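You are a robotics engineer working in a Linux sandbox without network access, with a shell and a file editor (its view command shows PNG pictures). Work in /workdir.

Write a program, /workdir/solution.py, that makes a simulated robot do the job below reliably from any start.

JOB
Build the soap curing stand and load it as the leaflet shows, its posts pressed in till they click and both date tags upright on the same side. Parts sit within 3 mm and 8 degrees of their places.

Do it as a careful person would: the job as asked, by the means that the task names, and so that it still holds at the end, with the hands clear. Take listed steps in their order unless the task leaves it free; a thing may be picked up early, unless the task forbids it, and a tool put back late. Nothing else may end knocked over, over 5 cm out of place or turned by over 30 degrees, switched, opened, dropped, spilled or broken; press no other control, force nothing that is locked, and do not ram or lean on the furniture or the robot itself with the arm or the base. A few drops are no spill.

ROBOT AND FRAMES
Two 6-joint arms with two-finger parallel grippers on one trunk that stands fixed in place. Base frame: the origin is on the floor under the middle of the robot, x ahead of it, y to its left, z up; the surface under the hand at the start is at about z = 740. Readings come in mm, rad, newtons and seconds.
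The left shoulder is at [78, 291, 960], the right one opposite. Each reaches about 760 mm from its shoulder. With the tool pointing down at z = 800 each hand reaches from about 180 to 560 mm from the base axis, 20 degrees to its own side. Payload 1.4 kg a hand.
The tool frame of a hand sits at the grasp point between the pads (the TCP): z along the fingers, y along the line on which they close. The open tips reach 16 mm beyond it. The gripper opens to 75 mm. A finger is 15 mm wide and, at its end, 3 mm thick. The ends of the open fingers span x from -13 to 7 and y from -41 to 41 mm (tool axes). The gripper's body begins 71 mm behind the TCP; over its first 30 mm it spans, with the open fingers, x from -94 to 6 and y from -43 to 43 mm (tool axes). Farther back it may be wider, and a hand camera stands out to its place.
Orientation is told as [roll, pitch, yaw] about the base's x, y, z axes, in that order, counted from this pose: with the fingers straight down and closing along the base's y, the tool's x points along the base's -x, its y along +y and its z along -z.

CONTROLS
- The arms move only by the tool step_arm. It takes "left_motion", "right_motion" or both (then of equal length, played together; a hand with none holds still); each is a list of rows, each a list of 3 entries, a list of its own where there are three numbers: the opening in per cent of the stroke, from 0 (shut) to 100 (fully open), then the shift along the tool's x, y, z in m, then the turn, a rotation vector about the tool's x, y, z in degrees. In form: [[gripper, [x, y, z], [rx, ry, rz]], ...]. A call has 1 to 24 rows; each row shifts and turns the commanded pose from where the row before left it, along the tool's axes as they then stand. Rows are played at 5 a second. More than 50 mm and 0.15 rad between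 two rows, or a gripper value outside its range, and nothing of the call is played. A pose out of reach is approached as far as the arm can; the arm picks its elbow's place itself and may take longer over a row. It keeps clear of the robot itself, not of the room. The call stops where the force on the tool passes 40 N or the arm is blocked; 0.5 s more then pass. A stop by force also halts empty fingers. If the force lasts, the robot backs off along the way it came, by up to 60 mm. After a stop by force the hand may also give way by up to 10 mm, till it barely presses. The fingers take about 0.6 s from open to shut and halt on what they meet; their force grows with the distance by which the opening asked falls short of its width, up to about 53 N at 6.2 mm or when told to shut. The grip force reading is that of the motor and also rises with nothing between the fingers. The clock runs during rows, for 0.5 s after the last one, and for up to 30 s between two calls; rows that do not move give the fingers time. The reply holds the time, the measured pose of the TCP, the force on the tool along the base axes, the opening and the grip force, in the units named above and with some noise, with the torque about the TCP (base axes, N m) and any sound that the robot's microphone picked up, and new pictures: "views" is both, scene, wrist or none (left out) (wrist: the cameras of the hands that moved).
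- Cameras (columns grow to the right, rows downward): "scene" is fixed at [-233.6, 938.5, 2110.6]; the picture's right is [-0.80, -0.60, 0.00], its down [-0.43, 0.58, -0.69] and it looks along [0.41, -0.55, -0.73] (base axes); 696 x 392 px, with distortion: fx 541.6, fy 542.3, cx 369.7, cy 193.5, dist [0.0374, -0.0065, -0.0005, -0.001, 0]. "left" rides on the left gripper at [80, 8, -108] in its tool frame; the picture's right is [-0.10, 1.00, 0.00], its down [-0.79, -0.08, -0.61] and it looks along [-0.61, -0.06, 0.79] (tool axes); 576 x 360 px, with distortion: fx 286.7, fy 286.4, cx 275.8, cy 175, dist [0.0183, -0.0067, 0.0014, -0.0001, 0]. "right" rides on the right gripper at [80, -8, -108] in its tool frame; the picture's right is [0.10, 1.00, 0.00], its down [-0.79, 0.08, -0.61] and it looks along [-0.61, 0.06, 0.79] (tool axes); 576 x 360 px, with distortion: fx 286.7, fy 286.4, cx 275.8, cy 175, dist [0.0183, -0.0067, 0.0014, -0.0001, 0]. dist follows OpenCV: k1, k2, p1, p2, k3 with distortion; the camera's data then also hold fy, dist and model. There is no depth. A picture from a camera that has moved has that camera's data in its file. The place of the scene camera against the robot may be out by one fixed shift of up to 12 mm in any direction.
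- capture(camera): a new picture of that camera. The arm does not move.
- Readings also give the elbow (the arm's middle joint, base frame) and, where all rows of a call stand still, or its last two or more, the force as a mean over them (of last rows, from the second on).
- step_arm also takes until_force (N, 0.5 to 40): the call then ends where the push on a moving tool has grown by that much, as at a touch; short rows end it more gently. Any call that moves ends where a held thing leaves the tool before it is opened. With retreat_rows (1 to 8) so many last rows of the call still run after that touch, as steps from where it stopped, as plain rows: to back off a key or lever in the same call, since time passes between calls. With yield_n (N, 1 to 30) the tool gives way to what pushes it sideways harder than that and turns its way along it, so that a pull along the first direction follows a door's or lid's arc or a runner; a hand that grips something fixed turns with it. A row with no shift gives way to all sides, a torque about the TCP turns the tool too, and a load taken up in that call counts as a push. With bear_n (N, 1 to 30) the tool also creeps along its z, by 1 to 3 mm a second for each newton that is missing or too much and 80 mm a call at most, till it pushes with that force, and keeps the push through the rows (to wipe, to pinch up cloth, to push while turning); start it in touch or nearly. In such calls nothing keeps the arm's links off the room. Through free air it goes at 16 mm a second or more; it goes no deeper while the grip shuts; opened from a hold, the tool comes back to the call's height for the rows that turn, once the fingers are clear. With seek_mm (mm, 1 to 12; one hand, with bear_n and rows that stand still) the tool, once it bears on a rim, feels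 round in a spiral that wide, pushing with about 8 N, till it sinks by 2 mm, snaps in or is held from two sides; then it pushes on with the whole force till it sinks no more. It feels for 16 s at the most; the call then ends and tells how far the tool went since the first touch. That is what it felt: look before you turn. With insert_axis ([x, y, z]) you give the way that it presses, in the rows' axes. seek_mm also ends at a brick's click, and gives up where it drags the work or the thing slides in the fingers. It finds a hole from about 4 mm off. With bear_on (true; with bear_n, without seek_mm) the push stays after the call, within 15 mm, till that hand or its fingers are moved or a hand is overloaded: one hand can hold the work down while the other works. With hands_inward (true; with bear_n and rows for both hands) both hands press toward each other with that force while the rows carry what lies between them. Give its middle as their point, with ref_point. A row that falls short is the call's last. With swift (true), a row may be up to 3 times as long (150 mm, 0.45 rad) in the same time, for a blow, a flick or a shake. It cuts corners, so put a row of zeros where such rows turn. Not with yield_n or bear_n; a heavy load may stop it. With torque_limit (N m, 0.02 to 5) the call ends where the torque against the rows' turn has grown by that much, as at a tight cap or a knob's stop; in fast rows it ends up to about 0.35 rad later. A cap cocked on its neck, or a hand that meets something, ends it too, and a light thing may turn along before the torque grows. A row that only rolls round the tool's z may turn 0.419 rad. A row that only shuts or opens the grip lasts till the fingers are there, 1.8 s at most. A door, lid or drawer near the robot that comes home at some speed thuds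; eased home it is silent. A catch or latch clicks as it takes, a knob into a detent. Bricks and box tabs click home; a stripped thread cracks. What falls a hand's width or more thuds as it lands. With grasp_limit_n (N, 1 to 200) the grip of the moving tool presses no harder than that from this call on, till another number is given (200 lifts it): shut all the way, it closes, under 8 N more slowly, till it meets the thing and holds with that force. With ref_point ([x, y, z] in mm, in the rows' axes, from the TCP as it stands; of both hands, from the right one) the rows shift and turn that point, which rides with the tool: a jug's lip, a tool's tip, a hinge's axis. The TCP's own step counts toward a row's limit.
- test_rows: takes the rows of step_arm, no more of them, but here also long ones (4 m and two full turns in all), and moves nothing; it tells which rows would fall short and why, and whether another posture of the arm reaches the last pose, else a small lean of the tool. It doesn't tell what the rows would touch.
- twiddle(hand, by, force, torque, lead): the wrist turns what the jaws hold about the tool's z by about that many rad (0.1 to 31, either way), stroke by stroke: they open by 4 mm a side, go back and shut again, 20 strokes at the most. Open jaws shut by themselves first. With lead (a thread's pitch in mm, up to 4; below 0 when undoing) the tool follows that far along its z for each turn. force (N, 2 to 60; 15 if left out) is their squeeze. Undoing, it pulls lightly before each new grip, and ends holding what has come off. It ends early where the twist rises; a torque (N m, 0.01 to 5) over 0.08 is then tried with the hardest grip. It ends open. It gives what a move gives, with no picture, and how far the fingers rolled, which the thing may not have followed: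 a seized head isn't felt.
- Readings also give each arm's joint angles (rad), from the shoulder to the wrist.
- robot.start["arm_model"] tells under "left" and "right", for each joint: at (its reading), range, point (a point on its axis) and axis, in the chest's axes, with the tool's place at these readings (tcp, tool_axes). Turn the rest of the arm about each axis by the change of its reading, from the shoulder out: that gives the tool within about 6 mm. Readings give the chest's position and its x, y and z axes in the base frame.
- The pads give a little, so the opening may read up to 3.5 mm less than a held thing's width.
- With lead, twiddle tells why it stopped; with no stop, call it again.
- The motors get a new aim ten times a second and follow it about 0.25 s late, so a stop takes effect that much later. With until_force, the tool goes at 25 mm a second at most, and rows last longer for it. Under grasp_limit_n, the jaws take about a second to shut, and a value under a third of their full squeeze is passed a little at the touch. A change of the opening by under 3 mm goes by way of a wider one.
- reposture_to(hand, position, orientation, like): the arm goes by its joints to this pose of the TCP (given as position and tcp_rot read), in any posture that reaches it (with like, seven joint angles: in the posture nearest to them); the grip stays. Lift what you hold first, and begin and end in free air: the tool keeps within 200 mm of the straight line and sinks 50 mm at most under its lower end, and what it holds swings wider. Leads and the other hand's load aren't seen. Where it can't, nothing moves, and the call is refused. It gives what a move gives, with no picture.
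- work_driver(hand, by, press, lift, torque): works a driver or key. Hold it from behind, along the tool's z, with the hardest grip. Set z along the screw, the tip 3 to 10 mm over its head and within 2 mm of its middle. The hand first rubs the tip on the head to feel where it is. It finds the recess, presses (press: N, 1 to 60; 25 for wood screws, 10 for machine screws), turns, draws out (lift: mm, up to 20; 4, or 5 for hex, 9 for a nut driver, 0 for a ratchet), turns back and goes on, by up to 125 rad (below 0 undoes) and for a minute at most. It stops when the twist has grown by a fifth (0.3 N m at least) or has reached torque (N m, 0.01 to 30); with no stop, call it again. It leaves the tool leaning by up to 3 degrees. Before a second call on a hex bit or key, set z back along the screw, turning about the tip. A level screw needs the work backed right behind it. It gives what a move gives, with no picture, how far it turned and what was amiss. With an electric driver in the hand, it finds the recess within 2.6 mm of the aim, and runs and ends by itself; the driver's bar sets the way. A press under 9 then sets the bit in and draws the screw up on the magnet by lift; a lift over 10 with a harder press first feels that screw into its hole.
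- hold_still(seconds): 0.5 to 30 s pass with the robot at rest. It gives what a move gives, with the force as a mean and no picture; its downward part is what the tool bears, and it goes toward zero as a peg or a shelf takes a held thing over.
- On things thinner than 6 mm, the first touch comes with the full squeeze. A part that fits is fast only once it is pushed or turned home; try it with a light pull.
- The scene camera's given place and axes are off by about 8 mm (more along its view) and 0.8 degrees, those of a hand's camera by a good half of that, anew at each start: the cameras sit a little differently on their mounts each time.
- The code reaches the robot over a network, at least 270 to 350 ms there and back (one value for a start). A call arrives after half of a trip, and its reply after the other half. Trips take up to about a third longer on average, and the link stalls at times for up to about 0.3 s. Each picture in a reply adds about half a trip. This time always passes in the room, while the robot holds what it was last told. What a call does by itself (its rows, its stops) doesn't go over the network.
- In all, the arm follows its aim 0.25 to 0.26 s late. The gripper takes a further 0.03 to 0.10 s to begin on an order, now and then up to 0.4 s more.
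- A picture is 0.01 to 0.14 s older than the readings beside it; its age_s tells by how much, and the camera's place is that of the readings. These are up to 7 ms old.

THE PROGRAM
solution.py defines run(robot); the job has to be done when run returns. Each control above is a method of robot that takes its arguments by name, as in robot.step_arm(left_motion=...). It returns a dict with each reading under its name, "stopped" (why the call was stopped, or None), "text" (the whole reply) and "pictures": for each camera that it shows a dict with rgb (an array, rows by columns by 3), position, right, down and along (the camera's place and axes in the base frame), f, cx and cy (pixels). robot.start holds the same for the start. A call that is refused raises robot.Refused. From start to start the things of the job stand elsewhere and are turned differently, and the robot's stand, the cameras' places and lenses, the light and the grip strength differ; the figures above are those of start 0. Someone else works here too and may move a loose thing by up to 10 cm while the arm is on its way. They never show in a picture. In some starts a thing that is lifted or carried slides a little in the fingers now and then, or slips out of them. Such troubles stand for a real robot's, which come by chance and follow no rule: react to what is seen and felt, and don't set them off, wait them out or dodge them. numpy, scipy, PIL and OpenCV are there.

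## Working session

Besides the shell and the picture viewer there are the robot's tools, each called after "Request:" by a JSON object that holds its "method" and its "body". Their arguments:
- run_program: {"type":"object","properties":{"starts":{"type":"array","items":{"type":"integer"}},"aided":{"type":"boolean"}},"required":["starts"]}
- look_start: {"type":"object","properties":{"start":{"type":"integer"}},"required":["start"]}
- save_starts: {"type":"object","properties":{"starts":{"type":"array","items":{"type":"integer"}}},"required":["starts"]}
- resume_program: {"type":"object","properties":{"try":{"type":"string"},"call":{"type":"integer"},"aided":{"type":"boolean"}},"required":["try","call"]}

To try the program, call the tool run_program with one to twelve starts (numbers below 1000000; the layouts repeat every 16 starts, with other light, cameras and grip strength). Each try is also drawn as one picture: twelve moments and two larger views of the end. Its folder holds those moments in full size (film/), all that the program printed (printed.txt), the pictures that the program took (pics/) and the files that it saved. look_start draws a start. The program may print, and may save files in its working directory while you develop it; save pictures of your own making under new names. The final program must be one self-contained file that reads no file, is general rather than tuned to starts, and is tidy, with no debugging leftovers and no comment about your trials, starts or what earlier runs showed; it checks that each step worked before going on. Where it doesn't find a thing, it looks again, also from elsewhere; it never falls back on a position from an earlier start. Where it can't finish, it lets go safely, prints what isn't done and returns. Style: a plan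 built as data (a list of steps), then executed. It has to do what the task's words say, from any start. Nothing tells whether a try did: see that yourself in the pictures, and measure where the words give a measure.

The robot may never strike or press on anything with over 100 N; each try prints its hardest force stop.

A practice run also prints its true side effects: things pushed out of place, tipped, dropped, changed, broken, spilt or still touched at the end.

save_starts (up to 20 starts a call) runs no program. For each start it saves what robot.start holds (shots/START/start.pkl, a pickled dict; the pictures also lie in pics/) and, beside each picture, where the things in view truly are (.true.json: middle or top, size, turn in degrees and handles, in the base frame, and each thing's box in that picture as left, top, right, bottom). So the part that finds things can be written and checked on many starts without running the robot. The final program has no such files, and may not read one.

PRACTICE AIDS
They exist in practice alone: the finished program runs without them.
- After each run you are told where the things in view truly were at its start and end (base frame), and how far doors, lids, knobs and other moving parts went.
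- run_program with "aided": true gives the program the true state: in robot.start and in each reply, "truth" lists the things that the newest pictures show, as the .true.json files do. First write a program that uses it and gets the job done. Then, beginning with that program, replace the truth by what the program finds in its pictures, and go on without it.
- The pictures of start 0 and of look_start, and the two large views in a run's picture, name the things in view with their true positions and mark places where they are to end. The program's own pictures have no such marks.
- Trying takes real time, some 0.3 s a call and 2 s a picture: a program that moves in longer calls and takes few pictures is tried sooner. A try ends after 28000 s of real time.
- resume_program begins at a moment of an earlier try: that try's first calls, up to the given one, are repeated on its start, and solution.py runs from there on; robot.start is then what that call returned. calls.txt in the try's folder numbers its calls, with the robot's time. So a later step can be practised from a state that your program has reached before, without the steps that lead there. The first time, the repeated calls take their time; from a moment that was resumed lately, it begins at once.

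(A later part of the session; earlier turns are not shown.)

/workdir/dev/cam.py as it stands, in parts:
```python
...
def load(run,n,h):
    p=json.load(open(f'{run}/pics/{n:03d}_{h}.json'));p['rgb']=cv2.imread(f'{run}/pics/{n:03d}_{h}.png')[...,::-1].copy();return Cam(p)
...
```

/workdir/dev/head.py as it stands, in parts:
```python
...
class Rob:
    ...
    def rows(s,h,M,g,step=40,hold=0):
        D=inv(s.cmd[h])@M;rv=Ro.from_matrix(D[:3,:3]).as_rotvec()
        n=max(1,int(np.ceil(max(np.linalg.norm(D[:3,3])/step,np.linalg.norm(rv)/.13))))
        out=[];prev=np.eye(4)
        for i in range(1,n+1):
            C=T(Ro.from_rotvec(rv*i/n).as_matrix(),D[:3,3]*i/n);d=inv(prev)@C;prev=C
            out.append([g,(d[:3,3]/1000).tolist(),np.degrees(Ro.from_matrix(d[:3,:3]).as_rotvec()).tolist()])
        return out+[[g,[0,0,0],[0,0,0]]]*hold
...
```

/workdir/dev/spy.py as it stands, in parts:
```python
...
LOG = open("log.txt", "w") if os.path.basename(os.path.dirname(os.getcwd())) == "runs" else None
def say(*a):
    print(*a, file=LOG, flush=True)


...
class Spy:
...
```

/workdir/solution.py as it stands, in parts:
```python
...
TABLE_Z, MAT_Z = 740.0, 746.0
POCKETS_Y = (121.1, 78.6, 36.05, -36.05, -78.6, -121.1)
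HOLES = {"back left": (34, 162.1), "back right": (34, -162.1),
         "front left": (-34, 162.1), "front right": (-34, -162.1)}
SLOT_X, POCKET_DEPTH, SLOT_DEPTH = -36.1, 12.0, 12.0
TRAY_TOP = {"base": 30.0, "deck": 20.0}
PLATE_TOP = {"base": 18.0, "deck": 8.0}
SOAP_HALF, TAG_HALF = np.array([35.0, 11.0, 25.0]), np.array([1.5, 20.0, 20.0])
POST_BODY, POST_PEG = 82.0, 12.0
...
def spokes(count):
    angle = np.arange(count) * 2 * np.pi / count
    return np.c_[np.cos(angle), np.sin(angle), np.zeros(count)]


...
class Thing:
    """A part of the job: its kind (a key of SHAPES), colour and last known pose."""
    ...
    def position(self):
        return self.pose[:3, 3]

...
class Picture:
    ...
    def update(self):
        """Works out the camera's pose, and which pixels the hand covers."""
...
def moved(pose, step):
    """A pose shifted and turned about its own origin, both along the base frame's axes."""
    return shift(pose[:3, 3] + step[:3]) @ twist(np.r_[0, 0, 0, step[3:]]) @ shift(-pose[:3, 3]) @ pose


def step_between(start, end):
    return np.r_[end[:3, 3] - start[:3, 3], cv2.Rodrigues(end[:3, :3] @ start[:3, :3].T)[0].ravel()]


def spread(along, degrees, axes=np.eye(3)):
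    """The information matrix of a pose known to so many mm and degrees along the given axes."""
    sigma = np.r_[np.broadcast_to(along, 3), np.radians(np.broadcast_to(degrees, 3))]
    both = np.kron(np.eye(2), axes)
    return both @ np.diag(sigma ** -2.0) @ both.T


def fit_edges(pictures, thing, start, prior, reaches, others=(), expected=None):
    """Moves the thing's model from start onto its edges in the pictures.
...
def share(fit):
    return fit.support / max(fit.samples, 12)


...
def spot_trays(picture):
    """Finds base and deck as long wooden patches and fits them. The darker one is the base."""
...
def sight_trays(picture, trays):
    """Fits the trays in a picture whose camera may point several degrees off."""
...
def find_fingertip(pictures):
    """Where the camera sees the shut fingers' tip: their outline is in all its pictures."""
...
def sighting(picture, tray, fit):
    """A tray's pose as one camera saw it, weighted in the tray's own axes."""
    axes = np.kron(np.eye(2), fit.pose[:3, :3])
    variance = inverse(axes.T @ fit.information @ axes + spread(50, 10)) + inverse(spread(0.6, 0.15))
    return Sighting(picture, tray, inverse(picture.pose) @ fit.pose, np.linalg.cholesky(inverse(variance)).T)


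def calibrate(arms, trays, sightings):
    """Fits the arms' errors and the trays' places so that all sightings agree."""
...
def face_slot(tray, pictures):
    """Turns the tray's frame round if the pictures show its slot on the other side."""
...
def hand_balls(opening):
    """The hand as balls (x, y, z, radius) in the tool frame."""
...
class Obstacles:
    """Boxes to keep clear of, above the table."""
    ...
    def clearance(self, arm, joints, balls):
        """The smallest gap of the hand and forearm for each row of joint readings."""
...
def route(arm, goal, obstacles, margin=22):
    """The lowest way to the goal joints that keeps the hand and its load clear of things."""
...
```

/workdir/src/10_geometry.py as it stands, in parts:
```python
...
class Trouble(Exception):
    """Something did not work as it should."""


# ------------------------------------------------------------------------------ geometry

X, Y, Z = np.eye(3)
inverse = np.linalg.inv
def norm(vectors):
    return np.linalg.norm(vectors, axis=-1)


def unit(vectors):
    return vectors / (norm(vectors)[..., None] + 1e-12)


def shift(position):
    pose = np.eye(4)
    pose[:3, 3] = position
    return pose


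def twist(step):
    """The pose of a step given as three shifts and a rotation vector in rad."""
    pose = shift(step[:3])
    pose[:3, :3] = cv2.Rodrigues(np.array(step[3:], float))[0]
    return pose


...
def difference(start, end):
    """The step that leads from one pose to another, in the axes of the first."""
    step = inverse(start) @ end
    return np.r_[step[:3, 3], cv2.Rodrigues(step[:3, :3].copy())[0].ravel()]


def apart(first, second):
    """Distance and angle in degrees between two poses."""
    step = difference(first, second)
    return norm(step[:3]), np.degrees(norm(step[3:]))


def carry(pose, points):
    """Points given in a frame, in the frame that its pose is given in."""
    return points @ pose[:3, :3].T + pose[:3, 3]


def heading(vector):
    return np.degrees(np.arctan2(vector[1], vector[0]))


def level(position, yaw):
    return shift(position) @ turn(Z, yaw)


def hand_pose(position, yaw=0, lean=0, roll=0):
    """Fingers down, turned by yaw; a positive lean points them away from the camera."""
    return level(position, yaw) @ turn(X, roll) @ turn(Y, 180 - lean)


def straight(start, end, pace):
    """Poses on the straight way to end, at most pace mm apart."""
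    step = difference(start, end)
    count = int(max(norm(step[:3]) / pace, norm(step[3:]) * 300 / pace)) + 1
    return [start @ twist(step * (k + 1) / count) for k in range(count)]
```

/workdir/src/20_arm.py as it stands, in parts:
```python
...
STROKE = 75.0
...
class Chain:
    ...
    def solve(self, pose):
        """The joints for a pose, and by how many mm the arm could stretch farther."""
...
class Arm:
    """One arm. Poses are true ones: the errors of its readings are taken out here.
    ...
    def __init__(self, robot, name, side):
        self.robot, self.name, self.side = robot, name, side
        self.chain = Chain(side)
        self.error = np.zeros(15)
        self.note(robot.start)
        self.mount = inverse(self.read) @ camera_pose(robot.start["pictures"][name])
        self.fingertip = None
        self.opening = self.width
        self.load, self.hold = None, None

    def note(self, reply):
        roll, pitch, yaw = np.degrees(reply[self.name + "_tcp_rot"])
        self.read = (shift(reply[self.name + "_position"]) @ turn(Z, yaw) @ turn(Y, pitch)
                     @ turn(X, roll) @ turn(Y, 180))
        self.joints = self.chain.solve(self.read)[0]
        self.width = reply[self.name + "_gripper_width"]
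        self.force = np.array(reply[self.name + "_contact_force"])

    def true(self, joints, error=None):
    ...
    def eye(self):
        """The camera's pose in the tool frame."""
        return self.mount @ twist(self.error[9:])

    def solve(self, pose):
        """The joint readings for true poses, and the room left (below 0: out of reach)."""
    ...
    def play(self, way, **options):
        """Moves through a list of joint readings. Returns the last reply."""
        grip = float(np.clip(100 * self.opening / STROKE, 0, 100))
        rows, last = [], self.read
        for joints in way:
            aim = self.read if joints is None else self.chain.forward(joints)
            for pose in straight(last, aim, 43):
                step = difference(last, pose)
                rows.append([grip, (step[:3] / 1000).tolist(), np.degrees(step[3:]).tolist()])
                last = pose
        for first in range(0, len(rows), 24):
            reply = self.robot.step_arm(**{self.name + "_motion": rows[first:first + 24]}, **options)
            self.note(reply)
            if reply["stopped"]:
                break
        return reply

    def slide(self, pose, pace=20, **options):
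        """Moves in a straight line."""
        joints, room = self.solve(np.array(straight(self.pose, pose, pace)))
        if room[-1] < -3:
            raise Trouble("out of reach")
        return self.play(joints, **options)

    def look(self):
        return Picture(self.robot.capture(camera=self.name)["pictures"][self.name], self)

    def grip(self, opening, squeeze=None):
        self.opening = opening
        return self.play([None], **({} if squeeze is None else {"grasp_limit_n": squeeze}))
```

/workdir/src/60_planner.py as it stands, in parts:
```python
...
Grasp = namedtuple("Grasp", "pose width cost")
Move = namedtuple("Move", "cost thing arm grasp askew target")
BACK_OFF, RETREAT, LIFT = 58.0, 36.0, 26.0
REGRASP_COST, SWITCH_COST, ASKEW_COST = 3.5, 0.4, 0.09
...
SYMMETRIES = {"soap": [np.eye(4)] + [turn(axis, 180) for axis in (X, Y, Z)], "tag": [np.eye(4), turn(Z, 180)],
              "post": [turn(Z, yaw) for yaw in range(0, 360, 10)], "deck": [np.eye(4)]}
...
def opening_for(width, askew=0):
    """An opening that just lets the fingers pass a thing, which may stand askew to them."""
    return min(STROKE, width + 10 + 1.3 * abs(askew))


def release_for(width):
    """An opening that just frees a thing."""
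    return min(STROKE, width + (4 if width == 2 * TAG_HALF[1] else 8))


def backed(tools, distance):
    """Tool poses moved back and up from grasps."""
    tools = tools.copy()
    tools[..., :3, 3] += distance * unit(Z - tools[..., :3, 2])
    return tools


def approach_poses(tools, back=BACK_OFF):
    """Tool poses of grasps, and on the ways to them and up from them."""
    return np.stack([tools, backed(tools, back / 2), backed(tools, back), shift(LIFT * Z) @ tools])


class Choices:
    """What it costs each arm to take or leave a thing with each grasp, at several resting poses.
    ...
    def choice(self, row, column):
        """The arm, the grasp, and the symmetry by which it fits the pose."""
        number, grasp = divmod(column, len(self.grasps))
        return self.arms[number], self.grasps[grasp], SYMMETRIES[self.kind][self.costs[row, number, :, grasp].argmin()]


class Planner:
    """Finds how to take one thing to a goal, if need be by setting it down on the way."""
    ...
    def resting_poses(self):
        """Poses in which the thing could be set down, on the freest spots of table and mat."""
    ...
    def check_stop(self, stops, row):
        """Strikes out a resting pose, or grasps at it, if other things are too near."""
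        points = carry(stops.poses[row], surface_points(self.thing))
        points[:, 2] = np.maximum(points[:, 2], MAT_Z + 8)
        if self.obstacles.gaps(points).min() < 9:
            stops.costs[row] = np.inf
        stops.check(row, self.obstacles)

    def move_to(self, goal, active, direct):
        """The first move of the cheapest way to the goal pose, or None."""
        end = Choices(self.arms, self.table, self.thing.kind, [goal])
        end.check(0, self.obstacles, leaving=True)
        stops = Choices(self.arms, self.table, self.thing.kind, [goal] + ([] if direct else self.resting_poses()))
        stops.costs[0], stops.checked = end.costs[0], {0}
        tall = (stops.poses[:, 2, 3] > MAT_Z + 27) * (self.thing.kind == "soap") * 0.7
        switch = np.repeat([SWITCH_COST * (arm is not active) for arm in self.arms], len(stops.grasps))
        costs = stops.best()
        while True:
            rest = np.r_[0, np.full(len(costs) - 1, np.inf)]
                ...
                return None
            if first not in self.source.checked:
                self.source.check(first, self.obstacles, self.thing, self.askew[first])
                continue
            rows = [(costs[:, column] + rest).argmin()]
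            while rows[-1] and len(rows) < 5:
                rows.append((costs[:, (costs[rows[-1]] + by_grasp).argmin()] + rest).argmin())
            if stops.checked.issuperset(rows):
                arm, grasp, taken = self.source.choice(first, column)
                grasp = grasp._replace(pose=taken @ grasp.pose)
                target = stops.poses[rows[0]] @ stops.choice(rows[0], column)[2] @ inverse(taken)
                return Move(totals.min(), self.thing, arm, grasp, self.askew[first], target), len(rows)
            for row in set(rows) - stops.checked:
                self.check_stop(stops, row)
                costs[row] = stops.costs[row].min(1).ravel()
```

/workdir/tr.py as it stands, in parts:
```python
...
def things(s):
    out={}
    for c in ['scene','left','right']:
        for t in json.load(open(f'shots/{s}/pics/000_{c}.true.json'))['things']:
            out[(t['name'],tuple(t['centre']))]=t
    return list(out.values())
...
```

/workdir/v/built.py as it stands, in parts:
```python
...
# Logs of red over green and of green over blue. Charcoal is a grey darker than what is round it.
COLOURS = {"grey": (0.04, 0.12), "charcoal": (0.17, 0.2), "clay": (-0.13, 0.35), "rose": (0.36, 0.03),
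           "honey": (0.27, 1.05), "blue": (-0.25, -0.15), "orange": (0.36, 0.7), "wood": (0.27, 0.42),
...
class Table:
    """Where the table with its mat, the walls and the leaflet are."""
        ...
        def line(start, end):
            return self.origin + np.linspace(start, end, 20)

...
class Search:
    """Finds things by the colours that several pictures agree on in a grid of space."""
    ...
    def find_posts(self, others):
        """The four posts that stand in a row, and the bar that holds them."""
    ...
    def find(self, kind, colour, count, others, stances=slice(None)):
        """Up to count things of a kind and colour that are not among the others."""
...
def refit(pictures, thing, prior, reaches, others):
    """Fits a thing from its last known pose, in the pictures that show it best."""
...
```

```bash
cd /workdir; python - <<'E'
p='src/20_arm.py';s=open(p).read()
s=s.replace('''        self.load, self.hold = None, None
''','''        self.load, self.hold, self.span = None, None, 0.0
        self.heard = ""
''')
s=s.replace('''        self.force = np.array(reply[self.name + "_contact_force"])
''','''        self.force = np.array(reply[self.name + "_contact_force"])
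''')
s=s.replace('''        """Moves through a list of joint readings. Returns the last reply."""''','''        """Moves through a list of joint readings. Returns whether the move was stopped."""''')
s=s.replace('''            self.note(reply)
            if reply["stopped"]:
                break
        return reply

    def slide(self, pose, pace=20, **options):
        """Moves in a straight line."""
        joints, room = self.solve(np.array(straight(self.pose, pose, pace)))
        if room[-1] < -3:
            raise Trouble("out of reach")
        return self.play(joints, **options)
''','''            self.note(reply)
            self.heard += str(reply.get("heard", ""))
            if self.load and self.width < self.span / 2:
                raise Dropped(f"the {self.load.name} slipped out of the fingers")
            if reply["stopped"]:
                return True
        return False

    def slide(self, *poses, pace=20, **options):
        """Moves in straight lines through poses."""
        way = [pose for start, end in zip((self.pose,) + poses, poses) for pose in straight(start, end, pace)]
        joints, room = self.solve(np.array(way))
        if room[-1] < -9:
            raise Trouble("a place is out of reach")
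        return self.play(joints, **options)

    def settle(self, pose, point, tolerance):
        """Moves to a pose until a point of the tool frame is in its place, seen from above."""
        for _ in range(4):
            self.slide(pose, pace=5)
            if norm((carry(self.pose, point) - carry(pose, point))[:2]) < tolerance:
                break
''')
s=s.replace('''        self.opening = opening
        return self.play([None], **({} if squeeze is None else {"grasp_limit_n": squeeze}))''','''        self.opening = opening
        self.play([None], **({} if squeeze is None else {"grasp_limit_n": squeeze}))''')
open(p,'w').write(s)
p='src/10_geometry.py';s=open(p).read()
s=s.replace('''    """Something did not work as it should."""
''','''    """Something did not work as it should."""


class Dropped(Trouble):
    """A held thing has left the fingers."""
''')
open(p,'w').write(s)
p='src/60_planner.py';s=open(p).read()
s=s.replace('''    def move_to(self, goal, active, direct):''','''    def move_aside(self, places, source=None):
        """The cheapest move that sets the thing down well away from some places, or None."""
        source = source or self.source
        poses = [pose for pose in self.resting_poses() if all(norm(pose[:3, 3] - place) > 190 for place in places)]
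        if not poses:
            return None
        stops = Choices(source.arms, self.table, self.thing.kind, poses, source.grasps)
        extra = norm(stops.poses[:, :3, 3] - self.thing.position) / 400 + (abs(stops.poses[:, 2, 2]) < 0.5)
        while True:
            totals = stops.best() + source.best()[0] + extra[:, None]
            row, column = np.unravel_index(totals.argmin(), totals.shape)
            if not np.isfinite(totals.min()):
                return None
            if row in stops.checked:
                return self.joined(source, 0, stops, row, column, totals.min())
            self.check_stop(stops, row)

    def joined(self, source, first, stops, row, column, cost):
        arm, grasp, taken = source.choice(first, column)
        target = stops.poses[row] @ stops.choice(row, column)[2] @ inverse(taken)
        return Move(cost, self.thing, arm, grasp._replace(pose=taken @ grasp.pose), self.askew[first], target, None)

    def move_to(self, goal, active, direct):''')
s=s.replace('''                arm, grasp, taken = self.source.choice(first, column)
                grasp = grasp._replace(pose=taken @ grasp.pose)
                target = stops.poses[rows[0]] @ stops.choice(rows[0], column)[2] @ inverse(taken)
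                return Move(totals.min(), self.thing, arm, grasp, self.askew[first], target), len(rows)
''','''                move = self.joined(self.source, first, stops, rows[0], column, totals.min())
                return move._replace(seat=None if rows[0] else seat)
''')
s=s.replace('''    def move_to(self, goal, active, direct):
        """The first move of the cheapest way to the goal pose, or None."""
''','''    def move_to(self, seat, goal, active, direct):
        """The first move of the cheapest way to a seat whose pose is the goal, or None."""
''')
s=s.replace('"cost thing arm grasp askew target")','"cost thing arm grasp askew target seat")')
if not s.endswith('\n'): s+='\n'
open(p,'w').write(s)
E
cat > src/70_scene.py <<'E'


# ----------------------------------------------------------------- knowing where things are

Seat = namedtuple("Seat", "kind colour tray offset")
STOCK = {("soap", "honey"): 3, ("soap", "rose"): 3, ("soap", "clay"): 3, ("soap", "charcoal"): 3,
         ("tag", "blue"): 1, ("tag", "orange"): 1, ("post", "wood"): 4}
# Hand poses for the survey: x and y from the base (y to the arm's own side), z, yaw, lean and roll.
SURVEY = ((-200, 120, 990, -10, 0, 0), (-120, 230, 930, -75, 10, 0), (-190, 40, 920, -15, 35, 10),
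          (-110, -60, 950, 65, 0, 0), (-150, 150, 925, -20, -15, -12), (-230, 100, 940, -40, 25, -15),
          (-200, 400, 1000, 0, 0, 0), (-60, 250, 1000, 45, 0, 0), (-60, 430, 980, -45, 5, 0),
          (-170, 200, 1000, 70, 0, 0))
IN_VIEW = np.array([-23.0, 0.0, 174.0])


def best_fit(pictures, thing, starts, prior, reaches, others):
    """The best of the fits from several starting poses; the first one wins a near tie."""
    fits = [fit_edges(pictures, thing, start, prior, reaches, others) for start in starts]
    best = max(fits, key=lambda fit: fit.support * share(fit) * (1.15 if fit is fits[0] else 1))
    return best


class Scene:
    """Both arms and all that is known about the table."""

    def __init__(self, robot, seats):
        self.arms = [Arm(robot, "right", -1), Arm(robot, "left", 1)]
        self.seats, self.active = seats, self.arms[1]
        self.table, self.trays, self.things, self.lost = None, {}, [], []

    def others(self, thing):
        return [other for other in self.things if other is not thing]

    def obstacles(self, but=None):
        if self.table is None:
            return Obstacles([], [(shift((500, 0, TABLE_Z)), (800, 1200, 6)), PLATFORM])
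        return Obstacles(self.others(but), self.table.fixtures + self.table.holders)

    def seat_pose(self, seat):
        return self.trays[seat.tray].pose @ shift(seat.offset)

    def go(self, arm, pose):
        """Takes a hand to a pose over a free way, once the other hand is parked."""
        if arm is not self.active:
            self.park(self.active)
            self.active = arm
        joints, room = arm.solve(pose)
        if room < -9:
            raise Trouble("a place is out of reach")
        if arm.play(route(arm, joints, self.obstacles(arm.load))):
            raise Trouble("the arm was stopped on its way")

    def park(self, arm):
        self.go(arm, hand_pose((230, arm.side * 470, 1020), arm.side * 30))

    def first_sight(self):
        """Looks from above till base and deck are seen."""
        for side, x, y in ((0, 300, -150), (0, 260, -50), (0, 350, -240), (1, 300, 0), (0, 380, -120), (1, 260, 80)):
            arm = self.arms[side]
            arm.opening = 0
            self.go(arm, hand_pose((x, y, 1010)))
            picture = arm.look()
            trays = spot_trays(picture)
            if trays:
                return picture, trays
        raise Trouble("base and deck were not found")

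    def survey(self):
        """Looks over the table with both hands, calibrates the arms and finds all parts."""
        self.active.opening = 0
        picture, trays = self.first_sight()
        pictures = [picture]
        sightings = [sighting(picture, tray, fit) for tray, fit in zip(trays, sight_trays(picture, trays))]
        calibrate(self.arms, trays, sightings)
        for arm in self.arms:
            for x, y, z, yaw, lean, roll in SURVEY:
                wish, home = np.r_[trays[0].position[:2] + (x, arm.side * y), z], (330, arm.side * 200, 940)
                poses = [hand_pose(at, arm.side * yaw, lean, arm.side * roll) for at in np.linspace(wish, home, 11)]
                for pose in [pose for pose in poses if arm.solve(pose)[1] > 3][:1]:
                    self.go(arm, pose)
                    pictures.append(arm.look())
                    sightings += [sighting(pictures[-1], tray, fit)
                                  for tray, fit in zip(trays, sight_trays(pictures[-1], trays))
                                  if share(fit) > 0.6 and fit.support > 90]
                    calibrate(self.arms, trays, sightings)
            arm.fingertip = find_fingertip([picture for picture in pictures if picture.arm is arm])
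            calibrate(self.arms, trays, sightings)
        for picture in pictures:
            picture.update()
        for tray in trays:
            face_slot(tray, pictures)
        self.table, self.things = Table(pictures, trays[0]), list(trays)
        self.trays = {tray.kind: tray for tray in trays}
        search = Search(pictures, self.table, self.table.origin, 700)
        posts, bar = search.find_posts(self.things)
        self.things += posts
        self.table.holders += [bar] if posts else []
        self.lost = [Thing(kind, colour, shift(self.table.origin)) for (kind, colour), count in STOCK.items()
                     for _ in range(count - len(posts) * (kind == "post"))]
        self.pick_out(search, slice(1))
        for thing in self.things[2:]:
            thing.pose = refit(pictures, thing, spread((5, 5, 3), (5, 5, 8)), (4, 3, 2, 2), self.things).pose
            if thing.kind == "tag":
                stand = level(np.r_[thing.position[:2], MAT_Z + 8], heading(thing.pose[:3, 0]))
                self.table.holders.append((stand, np.array([13.0, 19.0, 8.0])))

    def pick_out(self, search, tag_stances=slice(None)):
        """Takes those of the lost things into stock that a search shows."""
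        for kind, colour in STOCK:
            wanted = [thing for thing in self.lost if (thing.kind, thing.colour) == (kind, colour)]
            if wanted:
                stances = tag_stances if kind == "tag" else slice(None)
                for (fit, found), thing in zip(search.find(kind, colour, len(wanted), self.things, stances), wanted):
                    thing.pose = found.pose
                    thing.seat = self.seat_of(thing)
                    self.lost.remove(thing)
                    self.things.append(thing)

    def seat_of(self, thing):
        """The seat that a thing sits in, if any. A post only counts once it has been pressed."""
        for seat in self.seats:
            if (seat.kind, seat.colour) == (thing.kind, thing.colour) and thing.kind != "post":
                if self.sits(thing, seat) and all(other.seat != seat for other in self.others(thing)):
                    return seat
        return None

    def sits(self, thing, seat):
        goal = self.seat_pose(seat)
        angle = min(apart(goal @ turned, thing.pose)[1] for turned in SYMMETRIES[thing.kind])
        return norm(thing.position - goal[:3, 3]) < 5.5 and angle < 9

    def mislay(self, thing):
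        """Notes that a thing isn't where it was thought to be."""
        thing.seat = None
        self.things.remove(thing)
        self.lost.append(thing)

    def look_at(self, place, count, rise=0):
        """Pictures of a place, from viewpoints as far apart as can be reached."""
        pictures, obstacles, balls, views = [], self.obstacles(), hand_balls(STROKE), []
        for arm in self.arms:
            facing = heading(place - arm.chain.shoulder)
            tools = np.array([hand_pose(place, facing + yaw, lean) @ shift(-IN_VIEW * stretch - rise * Z)
                              for yaw in range(-90, 91, 15) for lean in (-10, 5, 20, 35) for stretch in (1, 1.4)])
            joints, room = arm.solve(tools)
            good = (room > 8) & (tools[:, 2, 3] > 885) & (obstacles.clearance(arm, joints, balls, 30.0) > 25)
            views += [(arm, tool, unit((tool @ arm.eye)[:3, 3] - place)) for tool in tools[good]]

        def worth(view):
            arm, tool, direction = view
            novelty = min([norm(direction - unit(picture.pose[:3, 3] - place)) for picture in pictures] + [0.6])
            return novelty - 0.25 * (arm is not self.active) - norm(tool[:3, 3] - place) / 900 + 0.3 * direction[2]

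        for _ in range(count if views else 0):
            arm, tool, _ = max(views, key=worth)
            arm.opening = 0
            self.go(arm, tool)
            pictures.append(arm.look())
        return pictures

    def take_stock(self, pictures):
        """Refits the things that the pictures show well, and notes those that have gone."""
        for thing in [thing for thing in self.things if thing.kind not in TRAY_TOP]:
            near = [picture for picture in pictures if norm(picture.pose[:3, 3] - thing.position) < 430]
            fit = refit(near, thing, spread(3, 2), (5, 4, 3, 2), self.things)
            if fit.samples > 60 and share(fit) < 0.25:
                self.mislay(thing)
            elif fit.samples > 60 and not thing.seat:
                thing.pose = fit.pose

    def find_lost(self):
        """Looks for lost things where they were last, then all over the table."""
        for thing in list(self.lost):
            if thing in self.lost:
                place = np.r_[thing.position[:2], MAT_Z + 20]
                pictures = self.look_at(place, 3, 20)
                self.take_stock(pictures)
                self.pick_out(Search(pictures, self.table, place, 170, self.highest()))
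        places = [self.table.origin + (x, y, 20) for y in (-440, -220, 0, 220, 440) for x in (-130, 90)]
        while self.lost and places:
            places.sort(key=lambda place: -norm(place - self.lost[0].position))
            place = places.pop()
            pictures = self.look_at(place, 3, 40)
            self.take_stock(pictures)
            self.pick_out(Search(pictures, self.table, place, 200, self.highest()))
        if self.lost:
            raise Trouble("not found: " + ", ".join(thing.name for thing in self.lost))

    def highest(self):
        return self.trays["deck"].position[2] + 90

    def confirm(self, picture, thing):
        """Finds a resting thing in a close picture. Raises Trouble if it isn't about where it was."""
        steps = [(0, 0)] + [(x, y) for x in (-12, 0, 12) for y in (-12, 0, 12) if x or y]
        starts = [shift((x, y, 0)) @ thing.pose for x, y in steps]
        near = [other for other in self.others(thing) if norm(other.position - thing.position) < 260]
        fit = best_fit([picture], thing, starts, spread((8, 8, 2), (1.5, 1.5, 6)), (10, 7, 5, 3, 2, 2), near)
        if share(fit) < 0.36:
            if thing.kind not in TRAY_TOP:
                self.mislay(thing)
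            raise Trouble(f"the {thing.name} is not where it was")
        thing.pose = fit.pose
        return fit

    def sight_tray(self, picture, tray):
        """The tray's pose as this picture has it, or None. What sits in the tray follows it."""
        fit = fit_edges([picture], tray, tray.pose, spread((3, 3, 2.5), 0.6), (8, 6, 4, 3, 2, 2), self.others(tray))
        if share(fit) < 0.5 or fit.support < 45:
            return None
        self.move_tray(tray, level(np.r_[fit.pose[:2, 3], tray.position[2]], heading(fit.pose[:3, 0])))
        return fit.pose

    def move_tray(self, tray, pose):
        step, tray.pose = pose @ inverse(tray.pose), pose
        for thing in self.things:
            if thing.seat and thing.seat.tray == tray.kind:
                if thing.kind in TRAY_TOP:
                    self.move_tray(thing, step @ thing.pose)
                else:
                    thing.pose = step @ thing.pose
E
cat > src/80_job.py <<'E'


# ------------------------------------------------------------------------- moving things

SQUEEZE = {"soap": 15, "tag": 15, "post": 40, "deck": 50}
# How exactly a thing has to meet its seat, in mm, and how far below its origin its foot is.
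PLAY = {"soap": 0.8, "tag": 0.55, "post": 0.55, "deck": 1.2}
FOOT = {"soap": 25, "tag": 20, "post": 53, "deck": 0}
SEAT_DEPTH = 12.0


class Handling:
    """One move: takes a thing and leaves it in its seat, or on the table."""

    def __init__(self, scene, move):
        self.scene, self.move, self.arm, self.thing = scene, move, move.arm, move.thing
        self.target = move.target
        if move.seat:
            self.tray = scene.trays[move.seat.tray]
            self.in_tray = inverse(self.tray.pose) @ move.target

    def carry_out(self):
        if self.thing.kind == "deck" and self.move.seat:
            self.scene.go(self.arm, self.scene_hover())
            self.aim(self.arm.look())
        if self.take():
            self.scene.go(self.arm, shift(LIFT * Z) @ self.target @ inverse(self.arm.hold))
            if self.move.seat:
                self.insert()
            else:
                self.lower()
            self.leave()

    def scene_hover(self):
        return shift(LIFT * Z) @ self.target @ self.move.grasp.pose

    def askew_pose(self):
        return moved(self.thing.pose, np.r_[0, 0, 0, 0, 0, np.radians(self.move.askew)])

    def widest_opening(self, tool):
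        """The fingers open wider than they must where there is room."""
        least = opening_for(self.move.grasp.width, self.move.askew)
        joints, obstacles = self.arm.solve(approach_poses(tool)[:3])[0], self.scene.obstacles(self.thing)
        gaps = [obstacles.clearance(self.arm, joints, hand_balls(min(STROKE, least + more))).min() for more in (0, 6, 12)]
        return min(STROKE, least + 6 * sum(gap > min(7, gaps[0] - 0.1) for gap in gaps[1:]))

    def approach(self, pose):
        """Moves gently to a pose. The joints' friction may stop the move, but not twice at one spot."""
        for _ in range(4):
            before = self.arm.pose
            if not self.arm.slide(pose, pace=5, until_force=8) or apart(self.arm.pose, pose)[0] < 3:
                return
            if apart(before, self.arm.pose)[0] < 3:
                break
        raise Trouble(f"the fingers met something at the {self.thing.name}")

    def take(self):
        """Grips the thing and lifts it. Returns False if it stands otherwise than the move was planned for."""
        arm, thing, grasp, planned = self.arm, self.thing, self.move.grasp, self.thing.pose
        arm.opening = self.widest_opening(self.askew_pose() @ grasp.pose)
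        self.scene.go(arm, backed(self.askew_pose() @ grasp.pose, BACK_OFF))
        self.scene.confirm(arm.look(), thing)
        distance, angle = apart(planned, thing.pose)
        if distance > 9 or angle > 8:
            return False
        tight = arm.opening - grasp.width < 9
        if tight:
            self.approach(backed(self.askew_pose() @ grasp.pose, 34))
            self.scene.confirm(arm.look(), thing)
            arm.settle(backed(self.askew_pose() @ grasp.pose, 30), 16 * Z, 0.7)
        self.approach(self.askew_pose() @ grasp.pose)
        astray = difference(self.askew_pose() @ grasp.pose, arm.pose) * (1, 0, 1, 0, 1, 0)
        arm.grip(0, SQUEEZE[thing.kind])
        if not grasp.width - 4.5 < arm.width < grasp.width + 3:
            arm.grip(opening_for(grasp.width, 30))
            arm.slide(backed(arm.pose, BACK_OFF), pace=10)
            if thing.kind != "deck":
                self.scene.mislay(thing)
            raise Trouble(f"the {thing.name} was not gripped well")
        arm.load, arm.hold, arm.span = thing, inverse(grasp.pose @ twist(astray)), arm.width
        thing.seat = None
        arm.slide(shift(LIFT * Z) @ arm.pose, pace=7)
        return True

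    def sight_load(self, picture, rim=None):
        """Finds how the thing sits in the fingers. rim is the height that its origin has, if it is touching."""
        arm, thing = self.arm, self.thing
        pose, axes = picture.tool @ arm.hold, picture.tool[:3, :3]
        prior = spread((2, 0.5, 2), (1, 2, 1), axes)
        slides = [np.eye(4)] + [twist(np.r_[x, 0, z, 0, np.radians(pitch), 0]) for x, z, pitch in
                                ((8, 0, 0), (-8, 0, 0), (0, 8, 0), (0, 0, 10), (0, 0, -10))]
        starts = [picture.tool @ slide @ arm.hold for slide in slides]
        fit = best_fit([picture], thing, starts, prior, (8, 6, 4, 3, 2, 2), ())
        if rim is not None and abs(fit.pose[2, 3] - rim) < 3.5:
            prior[2, 2] += 0.4 ** -2
            sight = unit(fit.pose[:3, 3] - picture.pose[:3, 3])
            start = shift(sight * (rim - fit.pose[2, 3]) / sight[2]) @ fit.pose
            fit = fit_edges([picture], thing, start, prior, (3, 2, 2), [self.tray])
        if share(fit) > 0.3:
            pose = fit.pose
        thing.pose, arm.hold = pose, inverse(picture.tool) @ pose
        return fit

    def aim(self, picture):
        """Finds the seat as this picture has it."""
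        tray_pose = self.scene.sight_tray(picture, self.tray)
        if tray_pose is None:
            raise Trouble(f"the {self.tray.name} is not where it was")
        self.target = tray_pose @ self.in_tray

    def sight(self, touching=False):
        picture = self.arm.look()
        self.thing.pose = picture.tool @ self.arm.hold
        if self.move.seat and self.thing.kind != "deck":
            self.aim(picture)
        self.sight_load(picture, self.target[2, 3] + SEAT_DEPTH if touching else None)

    def tool_at(self, height, offset=(0, 0)):
        """The tool's pose when the thing is so high above its target."""
        return shift(np.r_[offset, height]) @ self.target @ inverse(self.arm.hold)

    def height(self):
        return (self.arm.pose @ self.arm.hold)[2, 3] - self.target[2, 3]

    def sink(self, depth, force, offset=(0, 0)):
        """Lowers the thing till it touches, and again if that gets it farther."""
        for _ in range(4):
            before = self.height()
            stopped = self.arm.slide(self.tool_at(-depth, offset), pace=3, until_force=force)
            if not stopped or self.height() < 2 or before - self.height() < 1.5 or abs(self.height() - SEAT_DEPTH) < 2:
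                break

    def insert(self):
        """Lowers the thing into its seat. If it meets the rim, it looks again and tries beside."""
        arm, thing = self.arm, self.thing
        self.sight()
        if apart(self.tool_at(self.height()), arm.pose)[0] > 6:
            arm.slide(self.tool_at(LIFT - 4), pace=6)
            self.sight()
        for attempt in range(14):
            offset = spokes(8)[attempt * 3 % 8, :2] * max(0, attempt - 1) ** 0.5 * PLAY[thing.kind]
            foot = carry(arm.hold, -FOOT[thing.kind] * self.target[2, :3])
            arm.settle(self.tool_at(SEAT_DEPTH + 4.5, offset), foot, PLAY[thing.kind])
            arm.heard = ""
            self.sink(3, 5, offset)
            if self.height() < SEAT_DEPTH - 4 and self.press():
                return
            self.sight(touching=True)
            arm.slide(shift(max(4, SEAT_DEPTH + 4 - self.height()) * Z) @ arm.pose, pace=4)
        raise Trouble(f"the {thing.name} does not go into its place")

    def press(self):
        """Pushes the thing home. A post has to click, or to stand a hard push at full depth."""
        arm, post = self.arm, self.thing.kind == "post"
        for force in (10, 18, 26) if post else (7, 10):
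            if self.height() < 3 and (not post or force > 10 and "snap" in arm.heard):
                return True
            arm.slide(shift(-(max(self.height(), 0) + force / 1.5) * Z) @ arm.pose, pace=3, until_force=force)
        return self.height() < 3.5

    def lower(self):
        """Lowers the thing onto the table."""
        self.sight()
        self.sink(5, 5)

    def leave(self):
        """Lets go, backs off and checks that the thing stands as it should."""
        arm, thing, seat = self.arm, self.thing, self.move.seat
        arm.load = None
        thing.pose = self.target if seat else arm.pose @ arm.hold
        arm.grip(release_for(self.move.grasp.width))
        arm.slide(backed(arm.pose, RETREAT), pace=8)
        picture = arm.look()
        if seat and thing.kind != "deck":
            self.aim(picture)
        self.scene.confirm(picture, thing)
        if seat:
            distance, angle = apart(self.target, thing.pose)
            if distance > 5.5 or angle > 9:
                raise Trouble(f"the {thing.name} does not sit in its place")
            thing.seat, thing.pose = seat, self.tray.pose @ self.in_tray


class Job:
    """Works through the steps of a plan."""

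    def __init__(self, robot, plan):
        self.scene = Scene(robot, [seat for step in plan for seat in step.seats])
        self.refused = robot.Refused

    def open_seats(self, step):
        return [seat for seat in step.seats if all(thing.seat != seat for thing in self.scene.things)]

    def planner(self, thing, without=()):
        scene = self.scene
        return Planner(scene.arms, scene.table, thing, [other for other in scene.others(thing) if other not in without])

    def next_move(self, seats):
        """Shares the loose things out among the seats and chooses the move to make first."""
        scene, pairs, direct = self.scene, [], {}
        for kind, colour in {seat[:2] for seat in seats}:
            own = [seat for seat in seats if seat[:2] == (kind, colour)]
            loose = [thing for thing in scene.things if (thing.kind, thing.colour, thing.seat) == (kind, colour, None)]
            for thing in loose:
                planner = self.planner(thing)
                for seat in own:
                    move = planner.move_to(seat, scene.seat_pose(seat), scene.active, True)
                    far = 8 + norm(thing.position - scene.seat_pose(seat)[:3, 3]) / 300
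                    direct[thing, seat] = (move.cost if move else far), move
            pairs += min((list(zip(things, own)) for things in itertools.permutations(loose, len(own))),
                         key=lambda share_out: sum(direct[pair][0] for pair in share_out))
        # Far posts go in first, since near ones would be in the way.
        pairs.sort(key=lambda pair: direct[pair][0] - (pair[1].kind == "post") * scene.seat_pose(pair[1])[0, 3] / 25)
        for thing, seat in pairs:
            cost, move = direct[thing, seat]
            if cost > REGRASP_COST:
                move = self.planner(thing).move_to(seat, scene.seat_pose(seat), scene.active, False)
            if move:
                return move
        for thing, seat in pairs:
            move = self.clearing_move(thing, seat)
            if move:
                return move
        raise Trouble(f"the {pairs[0][0].name} can't be taken")

    def clearing_move(self, thing, seat):
        """A move that takes away a loose soap which leaves the hand no room."""
        scene = self.scene
        loose = [other for other in scene.others(thing) if other.kind == "soap" and not other.seat]
        move = self.planner(thing, loose).move_to(seat, scene.seat_pose(seat), scene.active, False)
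        if move:
            source = moved(thing.pose, np.r_[0, 0, 0, 0, 0, np.radians(move.askew)])
            tools = approach_poses(np.array([source, move.target]) @ move.grasp.pose).reshape(-1, 4, 4)
            joints, balls = move.arm.solve(tools)[0], hand_balls(opening_for(move.grasp.width, move.askew))
            for other in loose:
                if Obstacles([other]).clearance(move.arm, joints, balls).min() < 3:
                    aside = self.planner(other).move_aside([thing.position, move.target[:3, 3]])
                    if aside:
                        return aside
        return None

    def put_down(self, arm):
        """Sets down what a hand holds, on the nearest free spot that it can reach."""
        scene, thing = self.scene, arm.load
        arm.slide(shift(LIFT * Z) @ arm.pose, pace=7)
        thing.pose = arm.pose @ arm.hold
        source = Choices([arm], scene.table, thing.kind, [thing.pose], [Grasp(inverse(arm.hold), round(arm.span), 0)])
        source.costs[:], source.costs[0, 0, 0, 0] = np.inf, 0
        move = self.planner(thing).move_aside([], source)
        if move is None:
            raise Trouble(f"there is no place to set the {thing.name} down")
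        handling = Handling(scene, move)
        scene.go(arm, shift(LIFT * Z) @ move.target @ inverse(arm.hold))
        handling.lower()
        handling.leave()

    def recover(self, trouble):
        """Gets the hand empty and into free air after something went wrong."""
        scene, arm = self.scene, self.scene.active
        if isinstance(trouble, Dropped):
            thing, arm.load = arm.load, None
            thing.pose = arm.pose @ arm.hold
            scene.mislay(thing)
        elif arm.load:
            self.put_down(arm)

    def work_off(self, step):
        """Fills all seats of a step."""
        troubles = []
        for _ in range(8 * len(step.seats) + 8):
            try:
                if troubles:
                    self.recover(troubles.pop())
                if self.scene.lost:
                    self.scene.find_lost()
                if not self.open_seats(step):
                    return
                Handling(self.scene, self.next_move(self.open_seats(step))).carry_out()
            except (Trouble, self.refused) as trouble:
                troubles.append(trouble)
                print(f"Trying again: {trouble}")
        raise Trouble("too many tries have failed")
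E
cat > src/90_plan.py <<'E'


# ------------------------------------------------------------------------------ the plan

Step = namedtuple("Step", "title seats")


def pockets(tray, *colours):
    """A tray's six pockets from left to right, as seen from the side with the slot."""
    height = TRAY_TOP[tray] - POCKET_DEPTH + SOAP_HALF[2]
    return [Seat("soap", colour, tray, (0, y, height)) for colour, y in zip(colours, POCKETS_Y)]


def slot(tray, colour):
    return [Seat("tag", colour, tray, (SLOT_X, 0, TRAY_TOP[tray] - SLOT_DEPTH + TAG_HALF[2]))]


PLAN = [
    Step("stand the lower soaps in the base",
         pockets("base", "charcoal", "clay", "charcoal", "clay", "charcoal", "clay")),
    Step("put the blue tag into the base", slot("base", "blue")),
    Step("press the four posts in till they click",
         [Seat("post", "wood", "base", (x, y, PLATE_TOP["base"] + POST_BODY / 2)) for x, y in HOLES.values()]),
    Step("set the deck on the posts, its slot above that of the base",
         [Seat("deck", "wood", "base", (0, 0, PLATE_TOP["base"] + POST_BODY))]),
    Step("stand the upper soaps in the deck",
         pockets("deck", "rose", "honey", "rose", "honey", "rose", "honey")),
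    Step("put the orange tag into the deck", slot("deck", "orange")),
]


def run(robot):
    job = Job(robot, PLAN)
    try:
        job.scene.survey()
        for step in PLAN:
            job.work_off(step)
    except (Trouble, robot.Refused) as trouble:
        print(f"Stopped: {trouble}")
        print("Not done:", "; ".join(step.title for step in PLAN if job.open_seats(step)))
    job.scene.park(job.scene.active)
E
cat > dev/trace.py <<'E'


_run = run
_print = print
def print(*a, **k):
    if "file" in k: return _print(*a, **k)
    say("!!", *a)
    global _n
    _n += 1
    if _n < 7 or str(a[0]).startswith(("Stopped", "Not done", "END")): _print(*[str(x)[:110] for x in a])
_n = 0
STATE = open("state.pkl", "wb") if LOG else None
D = np.array([1, 1, 1, 57.3, 57.3, 57.3])
def lean_of(M): return int(np.degrees(np.arctan2(-M[2, 0], -M[2, 2])))
def snap(tag):
    sc = JOB.scene
    pickle.dump((SPY.n, tag, [a.error for a in sc.arms], [(t.kind, t.colour, t.pose, t.seat and tuple(t.seat)) for t in sc.things],
                 [(a.name, a.hold) for a in sc.arms if a.load], sc.table and dict(sc.table.__dict__)), STATE); STATE.flush()
def wrap(cls, name, before=None, after=None):
    old = getattr(cls, name)
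    def new(self, *a, **k):
        keep = before(self, *a, **k) if before else None
        r = old(self, *a, **k)
        if after: after(self, keep, r, *a, **k)
        return r
    setattr(cls, name, new)
def _init(self, keep, r, *a):
    global JOB
    JOB = self
wrap(Job, "__init__", None, _init)
def _move(s):
    m = s.move; snap("move")
    say("MOVE", m.thing.name, m.thing.position, m.arm.name, "w%d lean %d>%d askew %d cost %.1f" % (m.grasp.width, lean_of(m.thing.pose @ m.grasp.pose), lean_of(m.target @ m.grasp.pose), m.askew, m.cost), "SEAT" if m.seat else "STAGE", m.target[:3, 3])
wrap(Handling, "carry_out", _move)
wrap(Scene, "survey", None, lambda s, k, r: (snap("survey"), say("SURVEY", [(t.name, t.position.round().tolist()) for t in s.things], "lost", [t.name for t in s.lost])))
wrap(Scene, "confirm", lambda s, p, t: (snap("confirm " + t.name), t.pose)[1], lambda s, k, r, p, t: say("  confirm", t.name, step_between(k, t.pose) * D, "share %.2f n%d" % (share(r), r.samples)))
wrap(Scene, "sight_tray", lambda s, p, t: t.pose, lambda s, k, r, p, t: say("  tray", None if r is None else step_between(k, r) * D))
wrap(Handling, "sight_load", lambda s, p, rim=None: (snap("load"), p.tool @ s.arm.hold)[1], lambda s, k, r, p, rim=None: say("  load", step_between(k, r.pose) * D, "share %.2f n%d" % (share(r), r.samples), "rel", step_between(s.target, s.thing.pose) * D, "TOUCH" if rim else ""))
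wrap(Handling, "sink", None, lambda s, k, r, *a: say("  sunk", step_between(s.target, s.arm.pose @ s.arm.hold) * D, a[2:]))
wrap(Handling, "press", None, lambda s, k, r: say("  pressed", r, "%.1f" % s.height(), s.arm.heard))
wrap(Scene, "mislay", lambda s, t: (snap("mislay"), say("  MISLAY", t.name, t.position)))
wrap(Scene, "pick_out", lambda s, *a: (snap("search"), list(s.lost))[1], lambda s, k, r, *a: say("  FOUND", [(t.name, t.position.round().tolist(), t.pose[2, :3].round(2).tolist(), bool(t.seat)) for t in k if t not in s.lost], "lost", [t.name for t in s.lost]))
_refit = refit
def run(robot):
    global SPY
    SPY = Spy(robot)
    try: _run(SPY)
    except Exception: say(traceback.format_exc()); _print(traceback.format_exc()[-250:])
    snap("end"); print("END calls %d cpu %.0f troubles %d seated %d" % (SPY.n, time.process_time(), _n, sum(bool(t.seat) for t in JOB.scene.things)))
E
cat > mk.sh <<'E'
cd /workdir; cat src/*.py dev/spy.py dev/trace.py > solution.py; python -m pyflakes solution.py 2>/dev/null | head; python -c "import solution"
E
sh mk.sh
```

```text
(no output)
```

Request:
{"method": "run_program", "body": {"starts": [7,0,10], "aided": true}}

```text
start 7: the program ran to its end; ended at 122 s after 54 calls; force stops 0; side effects: none; picture: runs/008_start7/film.png
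truly, at the start (base frame, mm): curing stand base middle [486.0, -122.0, 761.0], turned -90.0 degrees; upper deck middle [346.0, -122.0, 775.0], turned -90.0 degrees; fresh charcoal soap middle [519.0, -590.0, 765.0], turned 53.0 degrees; fresh clay soap middle [419.0, 292.0, 771.0], turned 170.0 degrees; fresh charcoal soap middle [386.0, -357.0, 771.0], turned -90.0 degrees; fresh clay soap middle [345.0, 399.0, 765.0], turned -153.0 degrees; fresh charcoal soap middle [500.0, 220.0, 771.0], turned -72.0 degrees; fresh clay soap middle [488.0, -340.0, 771.0], turned -67.0 degrees; fresh rose soap middle [497.0, 289.0, 771.0], turned 70.0 degrees; fresh honey soap middle [564.0, -410.0, 769.0], turned 67.0 degrees; fresh rose soap middle [624.0, 253.0, 765.0], turned -62.0 degrees; fresh honey soap middle [473.0, -469.0, 771.0], turned -59.0 degrees; fresh rose soap middle [565.0, 146.0, 765.0], turned 3.0 degrees; fresh honey soap middle [318.0, -544.0, 771.0], turned 94.0 degrees; blue date tag middle [298.0, -472.0, 766.0], turned -90.0 degrees; orange date tag middle [298.0, -382.0, 766.0], turned -90.0 degrees
truly, at the end (base frame, mm): curing stand base middle [486.0, -122.0, 761.0], turned -90.0 degrees; upper deck middle [346.0, -122.0, 775.0], turned -90.0 degrees; fresh charcoal soap middle [519.0, -590.0, 765.0], turned 53.0 degrees; fresh clay soap middle [419.0, 292.0, 771.0], turned 170.0 degrees; fresh charcoal soap middle [386.0, -357.0, 771.0], turned -90.0 degrees; fresh clay soap middle [345.0, 399.0, 765.0], turned -153.0 degrees; fresh charcoal soap middle [485.0, -1.0, 789.0], turned -90.0 degrees; fresh clay soap middle [488.0, -340.0, 771.0], turned -67.0 degrees; fresh rose soap middle [497.0, 289.0, 771.0], turned 70.0 degrees; fresh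 honey soap middle [564.0, -410.0, 769.0], turned 67.0 degrees; fresh rose soap middle [624.0, 253.0, 765.0], turned -62.0 degrees; fresh honey soap middle [473.0, -469.0, 771.0], turned -59.0 degrees; fresh rose soap middle [565.0, 146.0, 765.0], turned 3.0 degrees; fresh honey soap middle [318.0, -544.0, 771.0], turned 94.0 degrees; blue date tag middle [298.0, -472.0, 766.0], turned -90.0 degrees; orange date tag middle [298.0, -382.0, 766.0], turned -90.0 degrees
Trying again: a place is out of reach
Trying again: a place is out of reach
Trying again: a place is out of reach
Trying again: a place is out of reach
Trying again: a place is out of reach
Trying again: a place is out of reach
Stopped: too many tries have failed
Not done: stand the lower soaps in the base; put the blue tag into the base; press the four posts in till they click; se
pose((230, arm.side * 470, 1020), arm.side * 30))
    ~~~~~~~^^^^^^^^^^^^^^^^^^^^^^^^^^^^^^^^^^^^^^^^^^^^^^^^^^^^^^^^^^^^
  File "solution.py", line 1290, in go
    raise Trouble("a place is out of reach")
<run_path>.Trouble: a place is out of reach

END calls 54 cpu 62 troubles 57 seated 1

start 0: the program ran to its end; ended at 560 s after 339 calls; force stops 0; side effects: cr post3 is still touched; picture: runs/008_start0/film.png
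truly, at the start (base frame, mm): curing stand base middle [536.0, -72.0, 761.0], turned -90.0 degrees; upper deck middle [396.0, -72.0, 775.0], turned -90.0 degrees; fresh charcoal soap middle [398.0, -339.0, 771.0], turned 89.0 degrees; fresh clay soap middle [553.0, 154.0, 771.0], turned 106.0 degrees; fresh charcoal soap middle [725.0, -335.0, 765.0], turned 139.0 degrees; fresh clay soap middle [368.0, 386.0, 768.0], turned -18.0 degrees; fresh charcoal soap middle [692.0, 231.0, 765.0], turned 63.0 degrees; fresh clay soap middle [387.0, -520.0, 765.0], turned -85.0 degrees; fresh rose soap middle [430.0, 229.0, 771.0], turned 135.0 degrees; fresh honey soap middle [517.0, -306.0, 771.0], turned 156.0 degrees; fresh rose soap middle [544.0, 402.0, 765.0], turned 72.0 degrees; fresh honey soap middle [521.0, -475.0, 771.0], turned 178.0 degrees; fresh rose soap middle [504.0, 246.0, 771.0], turned 168.0 degrees; fresh honey soap middle [418.0, -279.0, 771.0], turned -98.0 degrees; blue date tag middle [348.0, -422.0, 766.0], turned -90.0 degrees; orange date tag middle [348.0, -332.0, 766.0], turned -90.0 degrees
truly, at the end (base frame, mm): curing stand base middle [536.0, -72.0, 761.0], turned -90.0 degrees; upper deck middle [396.0, -72.0, 775.0], turned -90.0 degrees; fresh charcoal soap middle [535.0, -150.0, 789.0], turned 90.0 degrees; fresh clay soap middle [537.0, -108.0, 789.0], turned 92.0 degrees; fresh charcoal soap middle [537.0, -36.0, 789.0], turned 88.0 degrees; fresh clay soap middle [535.0, 6.0, 789.0], turned -90.0 degrees; fresh charcoal soap middle [537.0, 50.0, 789.0], turned 90.0 degrees; fresh clay soap middle [535.0, -193.0, 789.0], turned -90.0 degrees; fresh rose soap middle [430.0, 229.0, 771.0], turned 135.0 degrees; fresh honey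 soap middle [517.0, -306.0, 771.0], turned 156.0 degrees; fresh rose soap middle [544.0, 402.0, 765.0], turned 72.0 degrees; fresh honey soap middle [521.0, -475.0, 771.0], turned 178.0 degrees; fresh honey soap middle [418.0, -279.0, 771.0], turned -98.0 degrees; blue date tag middle [500.0, -72.0, 784.0], turned -90.0 degrees; orange date tag middle [348.0, -332.0, 766.0], turned -90.0 degrees; corner post middle [348.0, 313.0, 802.0], turned -90.0 degrees
Trying again: the fingers met something at the charcoal soap
Trying again: the fingers met something at the charcoal soap
Trying again: the fingers met something at the charcoal soap
Trying again: the fingers met something at the charcoal soap
Trying again: the fingers met something at the charcoal soap
Trying again: the fingers met something at the charcoal soap
Stopped: too many tries have failed
Not done: press the four posts in till they click; set the deck on the posts, its slot above that of the base; stand the
END calls 339 cpu 34 troubles 70 seated 7

start 10: the program ran to its end; ended at 401 s after 217 calls; force stops 0; side effects: cr post3 is still touched; picture: runs/008_start10/film.png
truly, at the start (base frame, mm): curing stand base middle [586.0, -22.0, 761.0], turned -90.0 degrees; upper deck middle [446.0, -22.0, 775.0], turned -90.0 degrees; fresh charcoal soap middle [513.0, -320.0, 771.0], turned 2.0 degrees; fresh clay soap middle [548.0, 345.0, 771.0], turned -1.0 degrees; fresh charcoal soap middle [552.0, -418.0, 771.0], turned -85.0 degrees; fresh clay soap middle [475.0, 343.0, 771.0], turned 139.0 degrees; fresh charcoal soap middle [613.0, 373.0, 771.0], turned 94.0 degrees; fresh clay soap middle [443.0, -287.0, 771.0], turned 174.0 degrees; fresh rose soap middle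 [472.0, 437.0, 768.0], turned 14.0 degrees; fresh honey soap middle [734.0, -312.0, 765.0], turned 68.0 degrees; fresh rose soap middle [625.0, 214.0, 771.0], turned -46.0 degrees; fresh honey soap middle [456.0, -517.0, 765.0], turned 43.0 degrees; fresh rose soap middle [486.0, 213.0, 771.0], turned -90.0 degrees; fresh honey soap middle [661.0, -427.0, 765.0], turned -7.0 degrees; blue date tag middle [398.0, -372.0, 766.0], turned -90.0 degrees; orange date tag middle [398.0, -282.0, 766.0], turned -90.0 degrees
truly, at the end (base frame, mm): curing stand base middle [586.0, -22.0, 761.0], turned -90.0 degrees; upper deck middle [446.0, -22.0, 775.0], turned -90.0 degrees; fresh charcoal soap middle [586.0, 15.0, 789.0], turned 89.0 degrees; fresh clay soap middle [585.0, -58.0, 789.0], turned -88.0 degrees; fresh charcoal soap middle [585.0, -101.0, 789.0], turned -90.0 degrees; fresh clay soap middle [586.0, 57.0, 789.0], turned 90.0 degrees; fresh charcoal soap middle [586.0, 98.0, 789.0], turned 91.0 degrees; fresh clay soap middle [586.0, -144.0, 789.0], turned 90.0 degrees; fresh rose soap middle [472.0, 437.0, 768.0], turned 14.0 degrees; fresh honey soap middle [734.0, -312.0, 765.0], turned 68.0 degrees; fresh rose soap middle [625.0, 214.0, 771.0], turned -46.0 degrees; fresh honey soap middle [456.0, -517.0, 765.0], turned 43.0 degrees; fresh rose soap middle [486.0, 213.0, 771.0], turned -90.0 degrees; fresh honey soap middle [661.0, -427.0, 765.0], turned -7.0 degrees; blue date tag middle [551.0, -22.0, 784.0], turned -90.0 degrees; orange date tag middle [398.0, -282.0, 766.0], turned -90.0 degrees
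Trying again: the base is not where it was
Trying again: there is no place to set the post down
Trying again: there is no place to set the post down
Trying again: there is no place to set the post down
Trying again: there is no place to set the post down
Trying again: there is no place to set the post down
Stopped: too many tries have failed
Not done: press the four posts in till they click; set the deck on the posts, its slot above that of the base; stand the
END calls 217 cpu 29 troubles 42 seated 7
```

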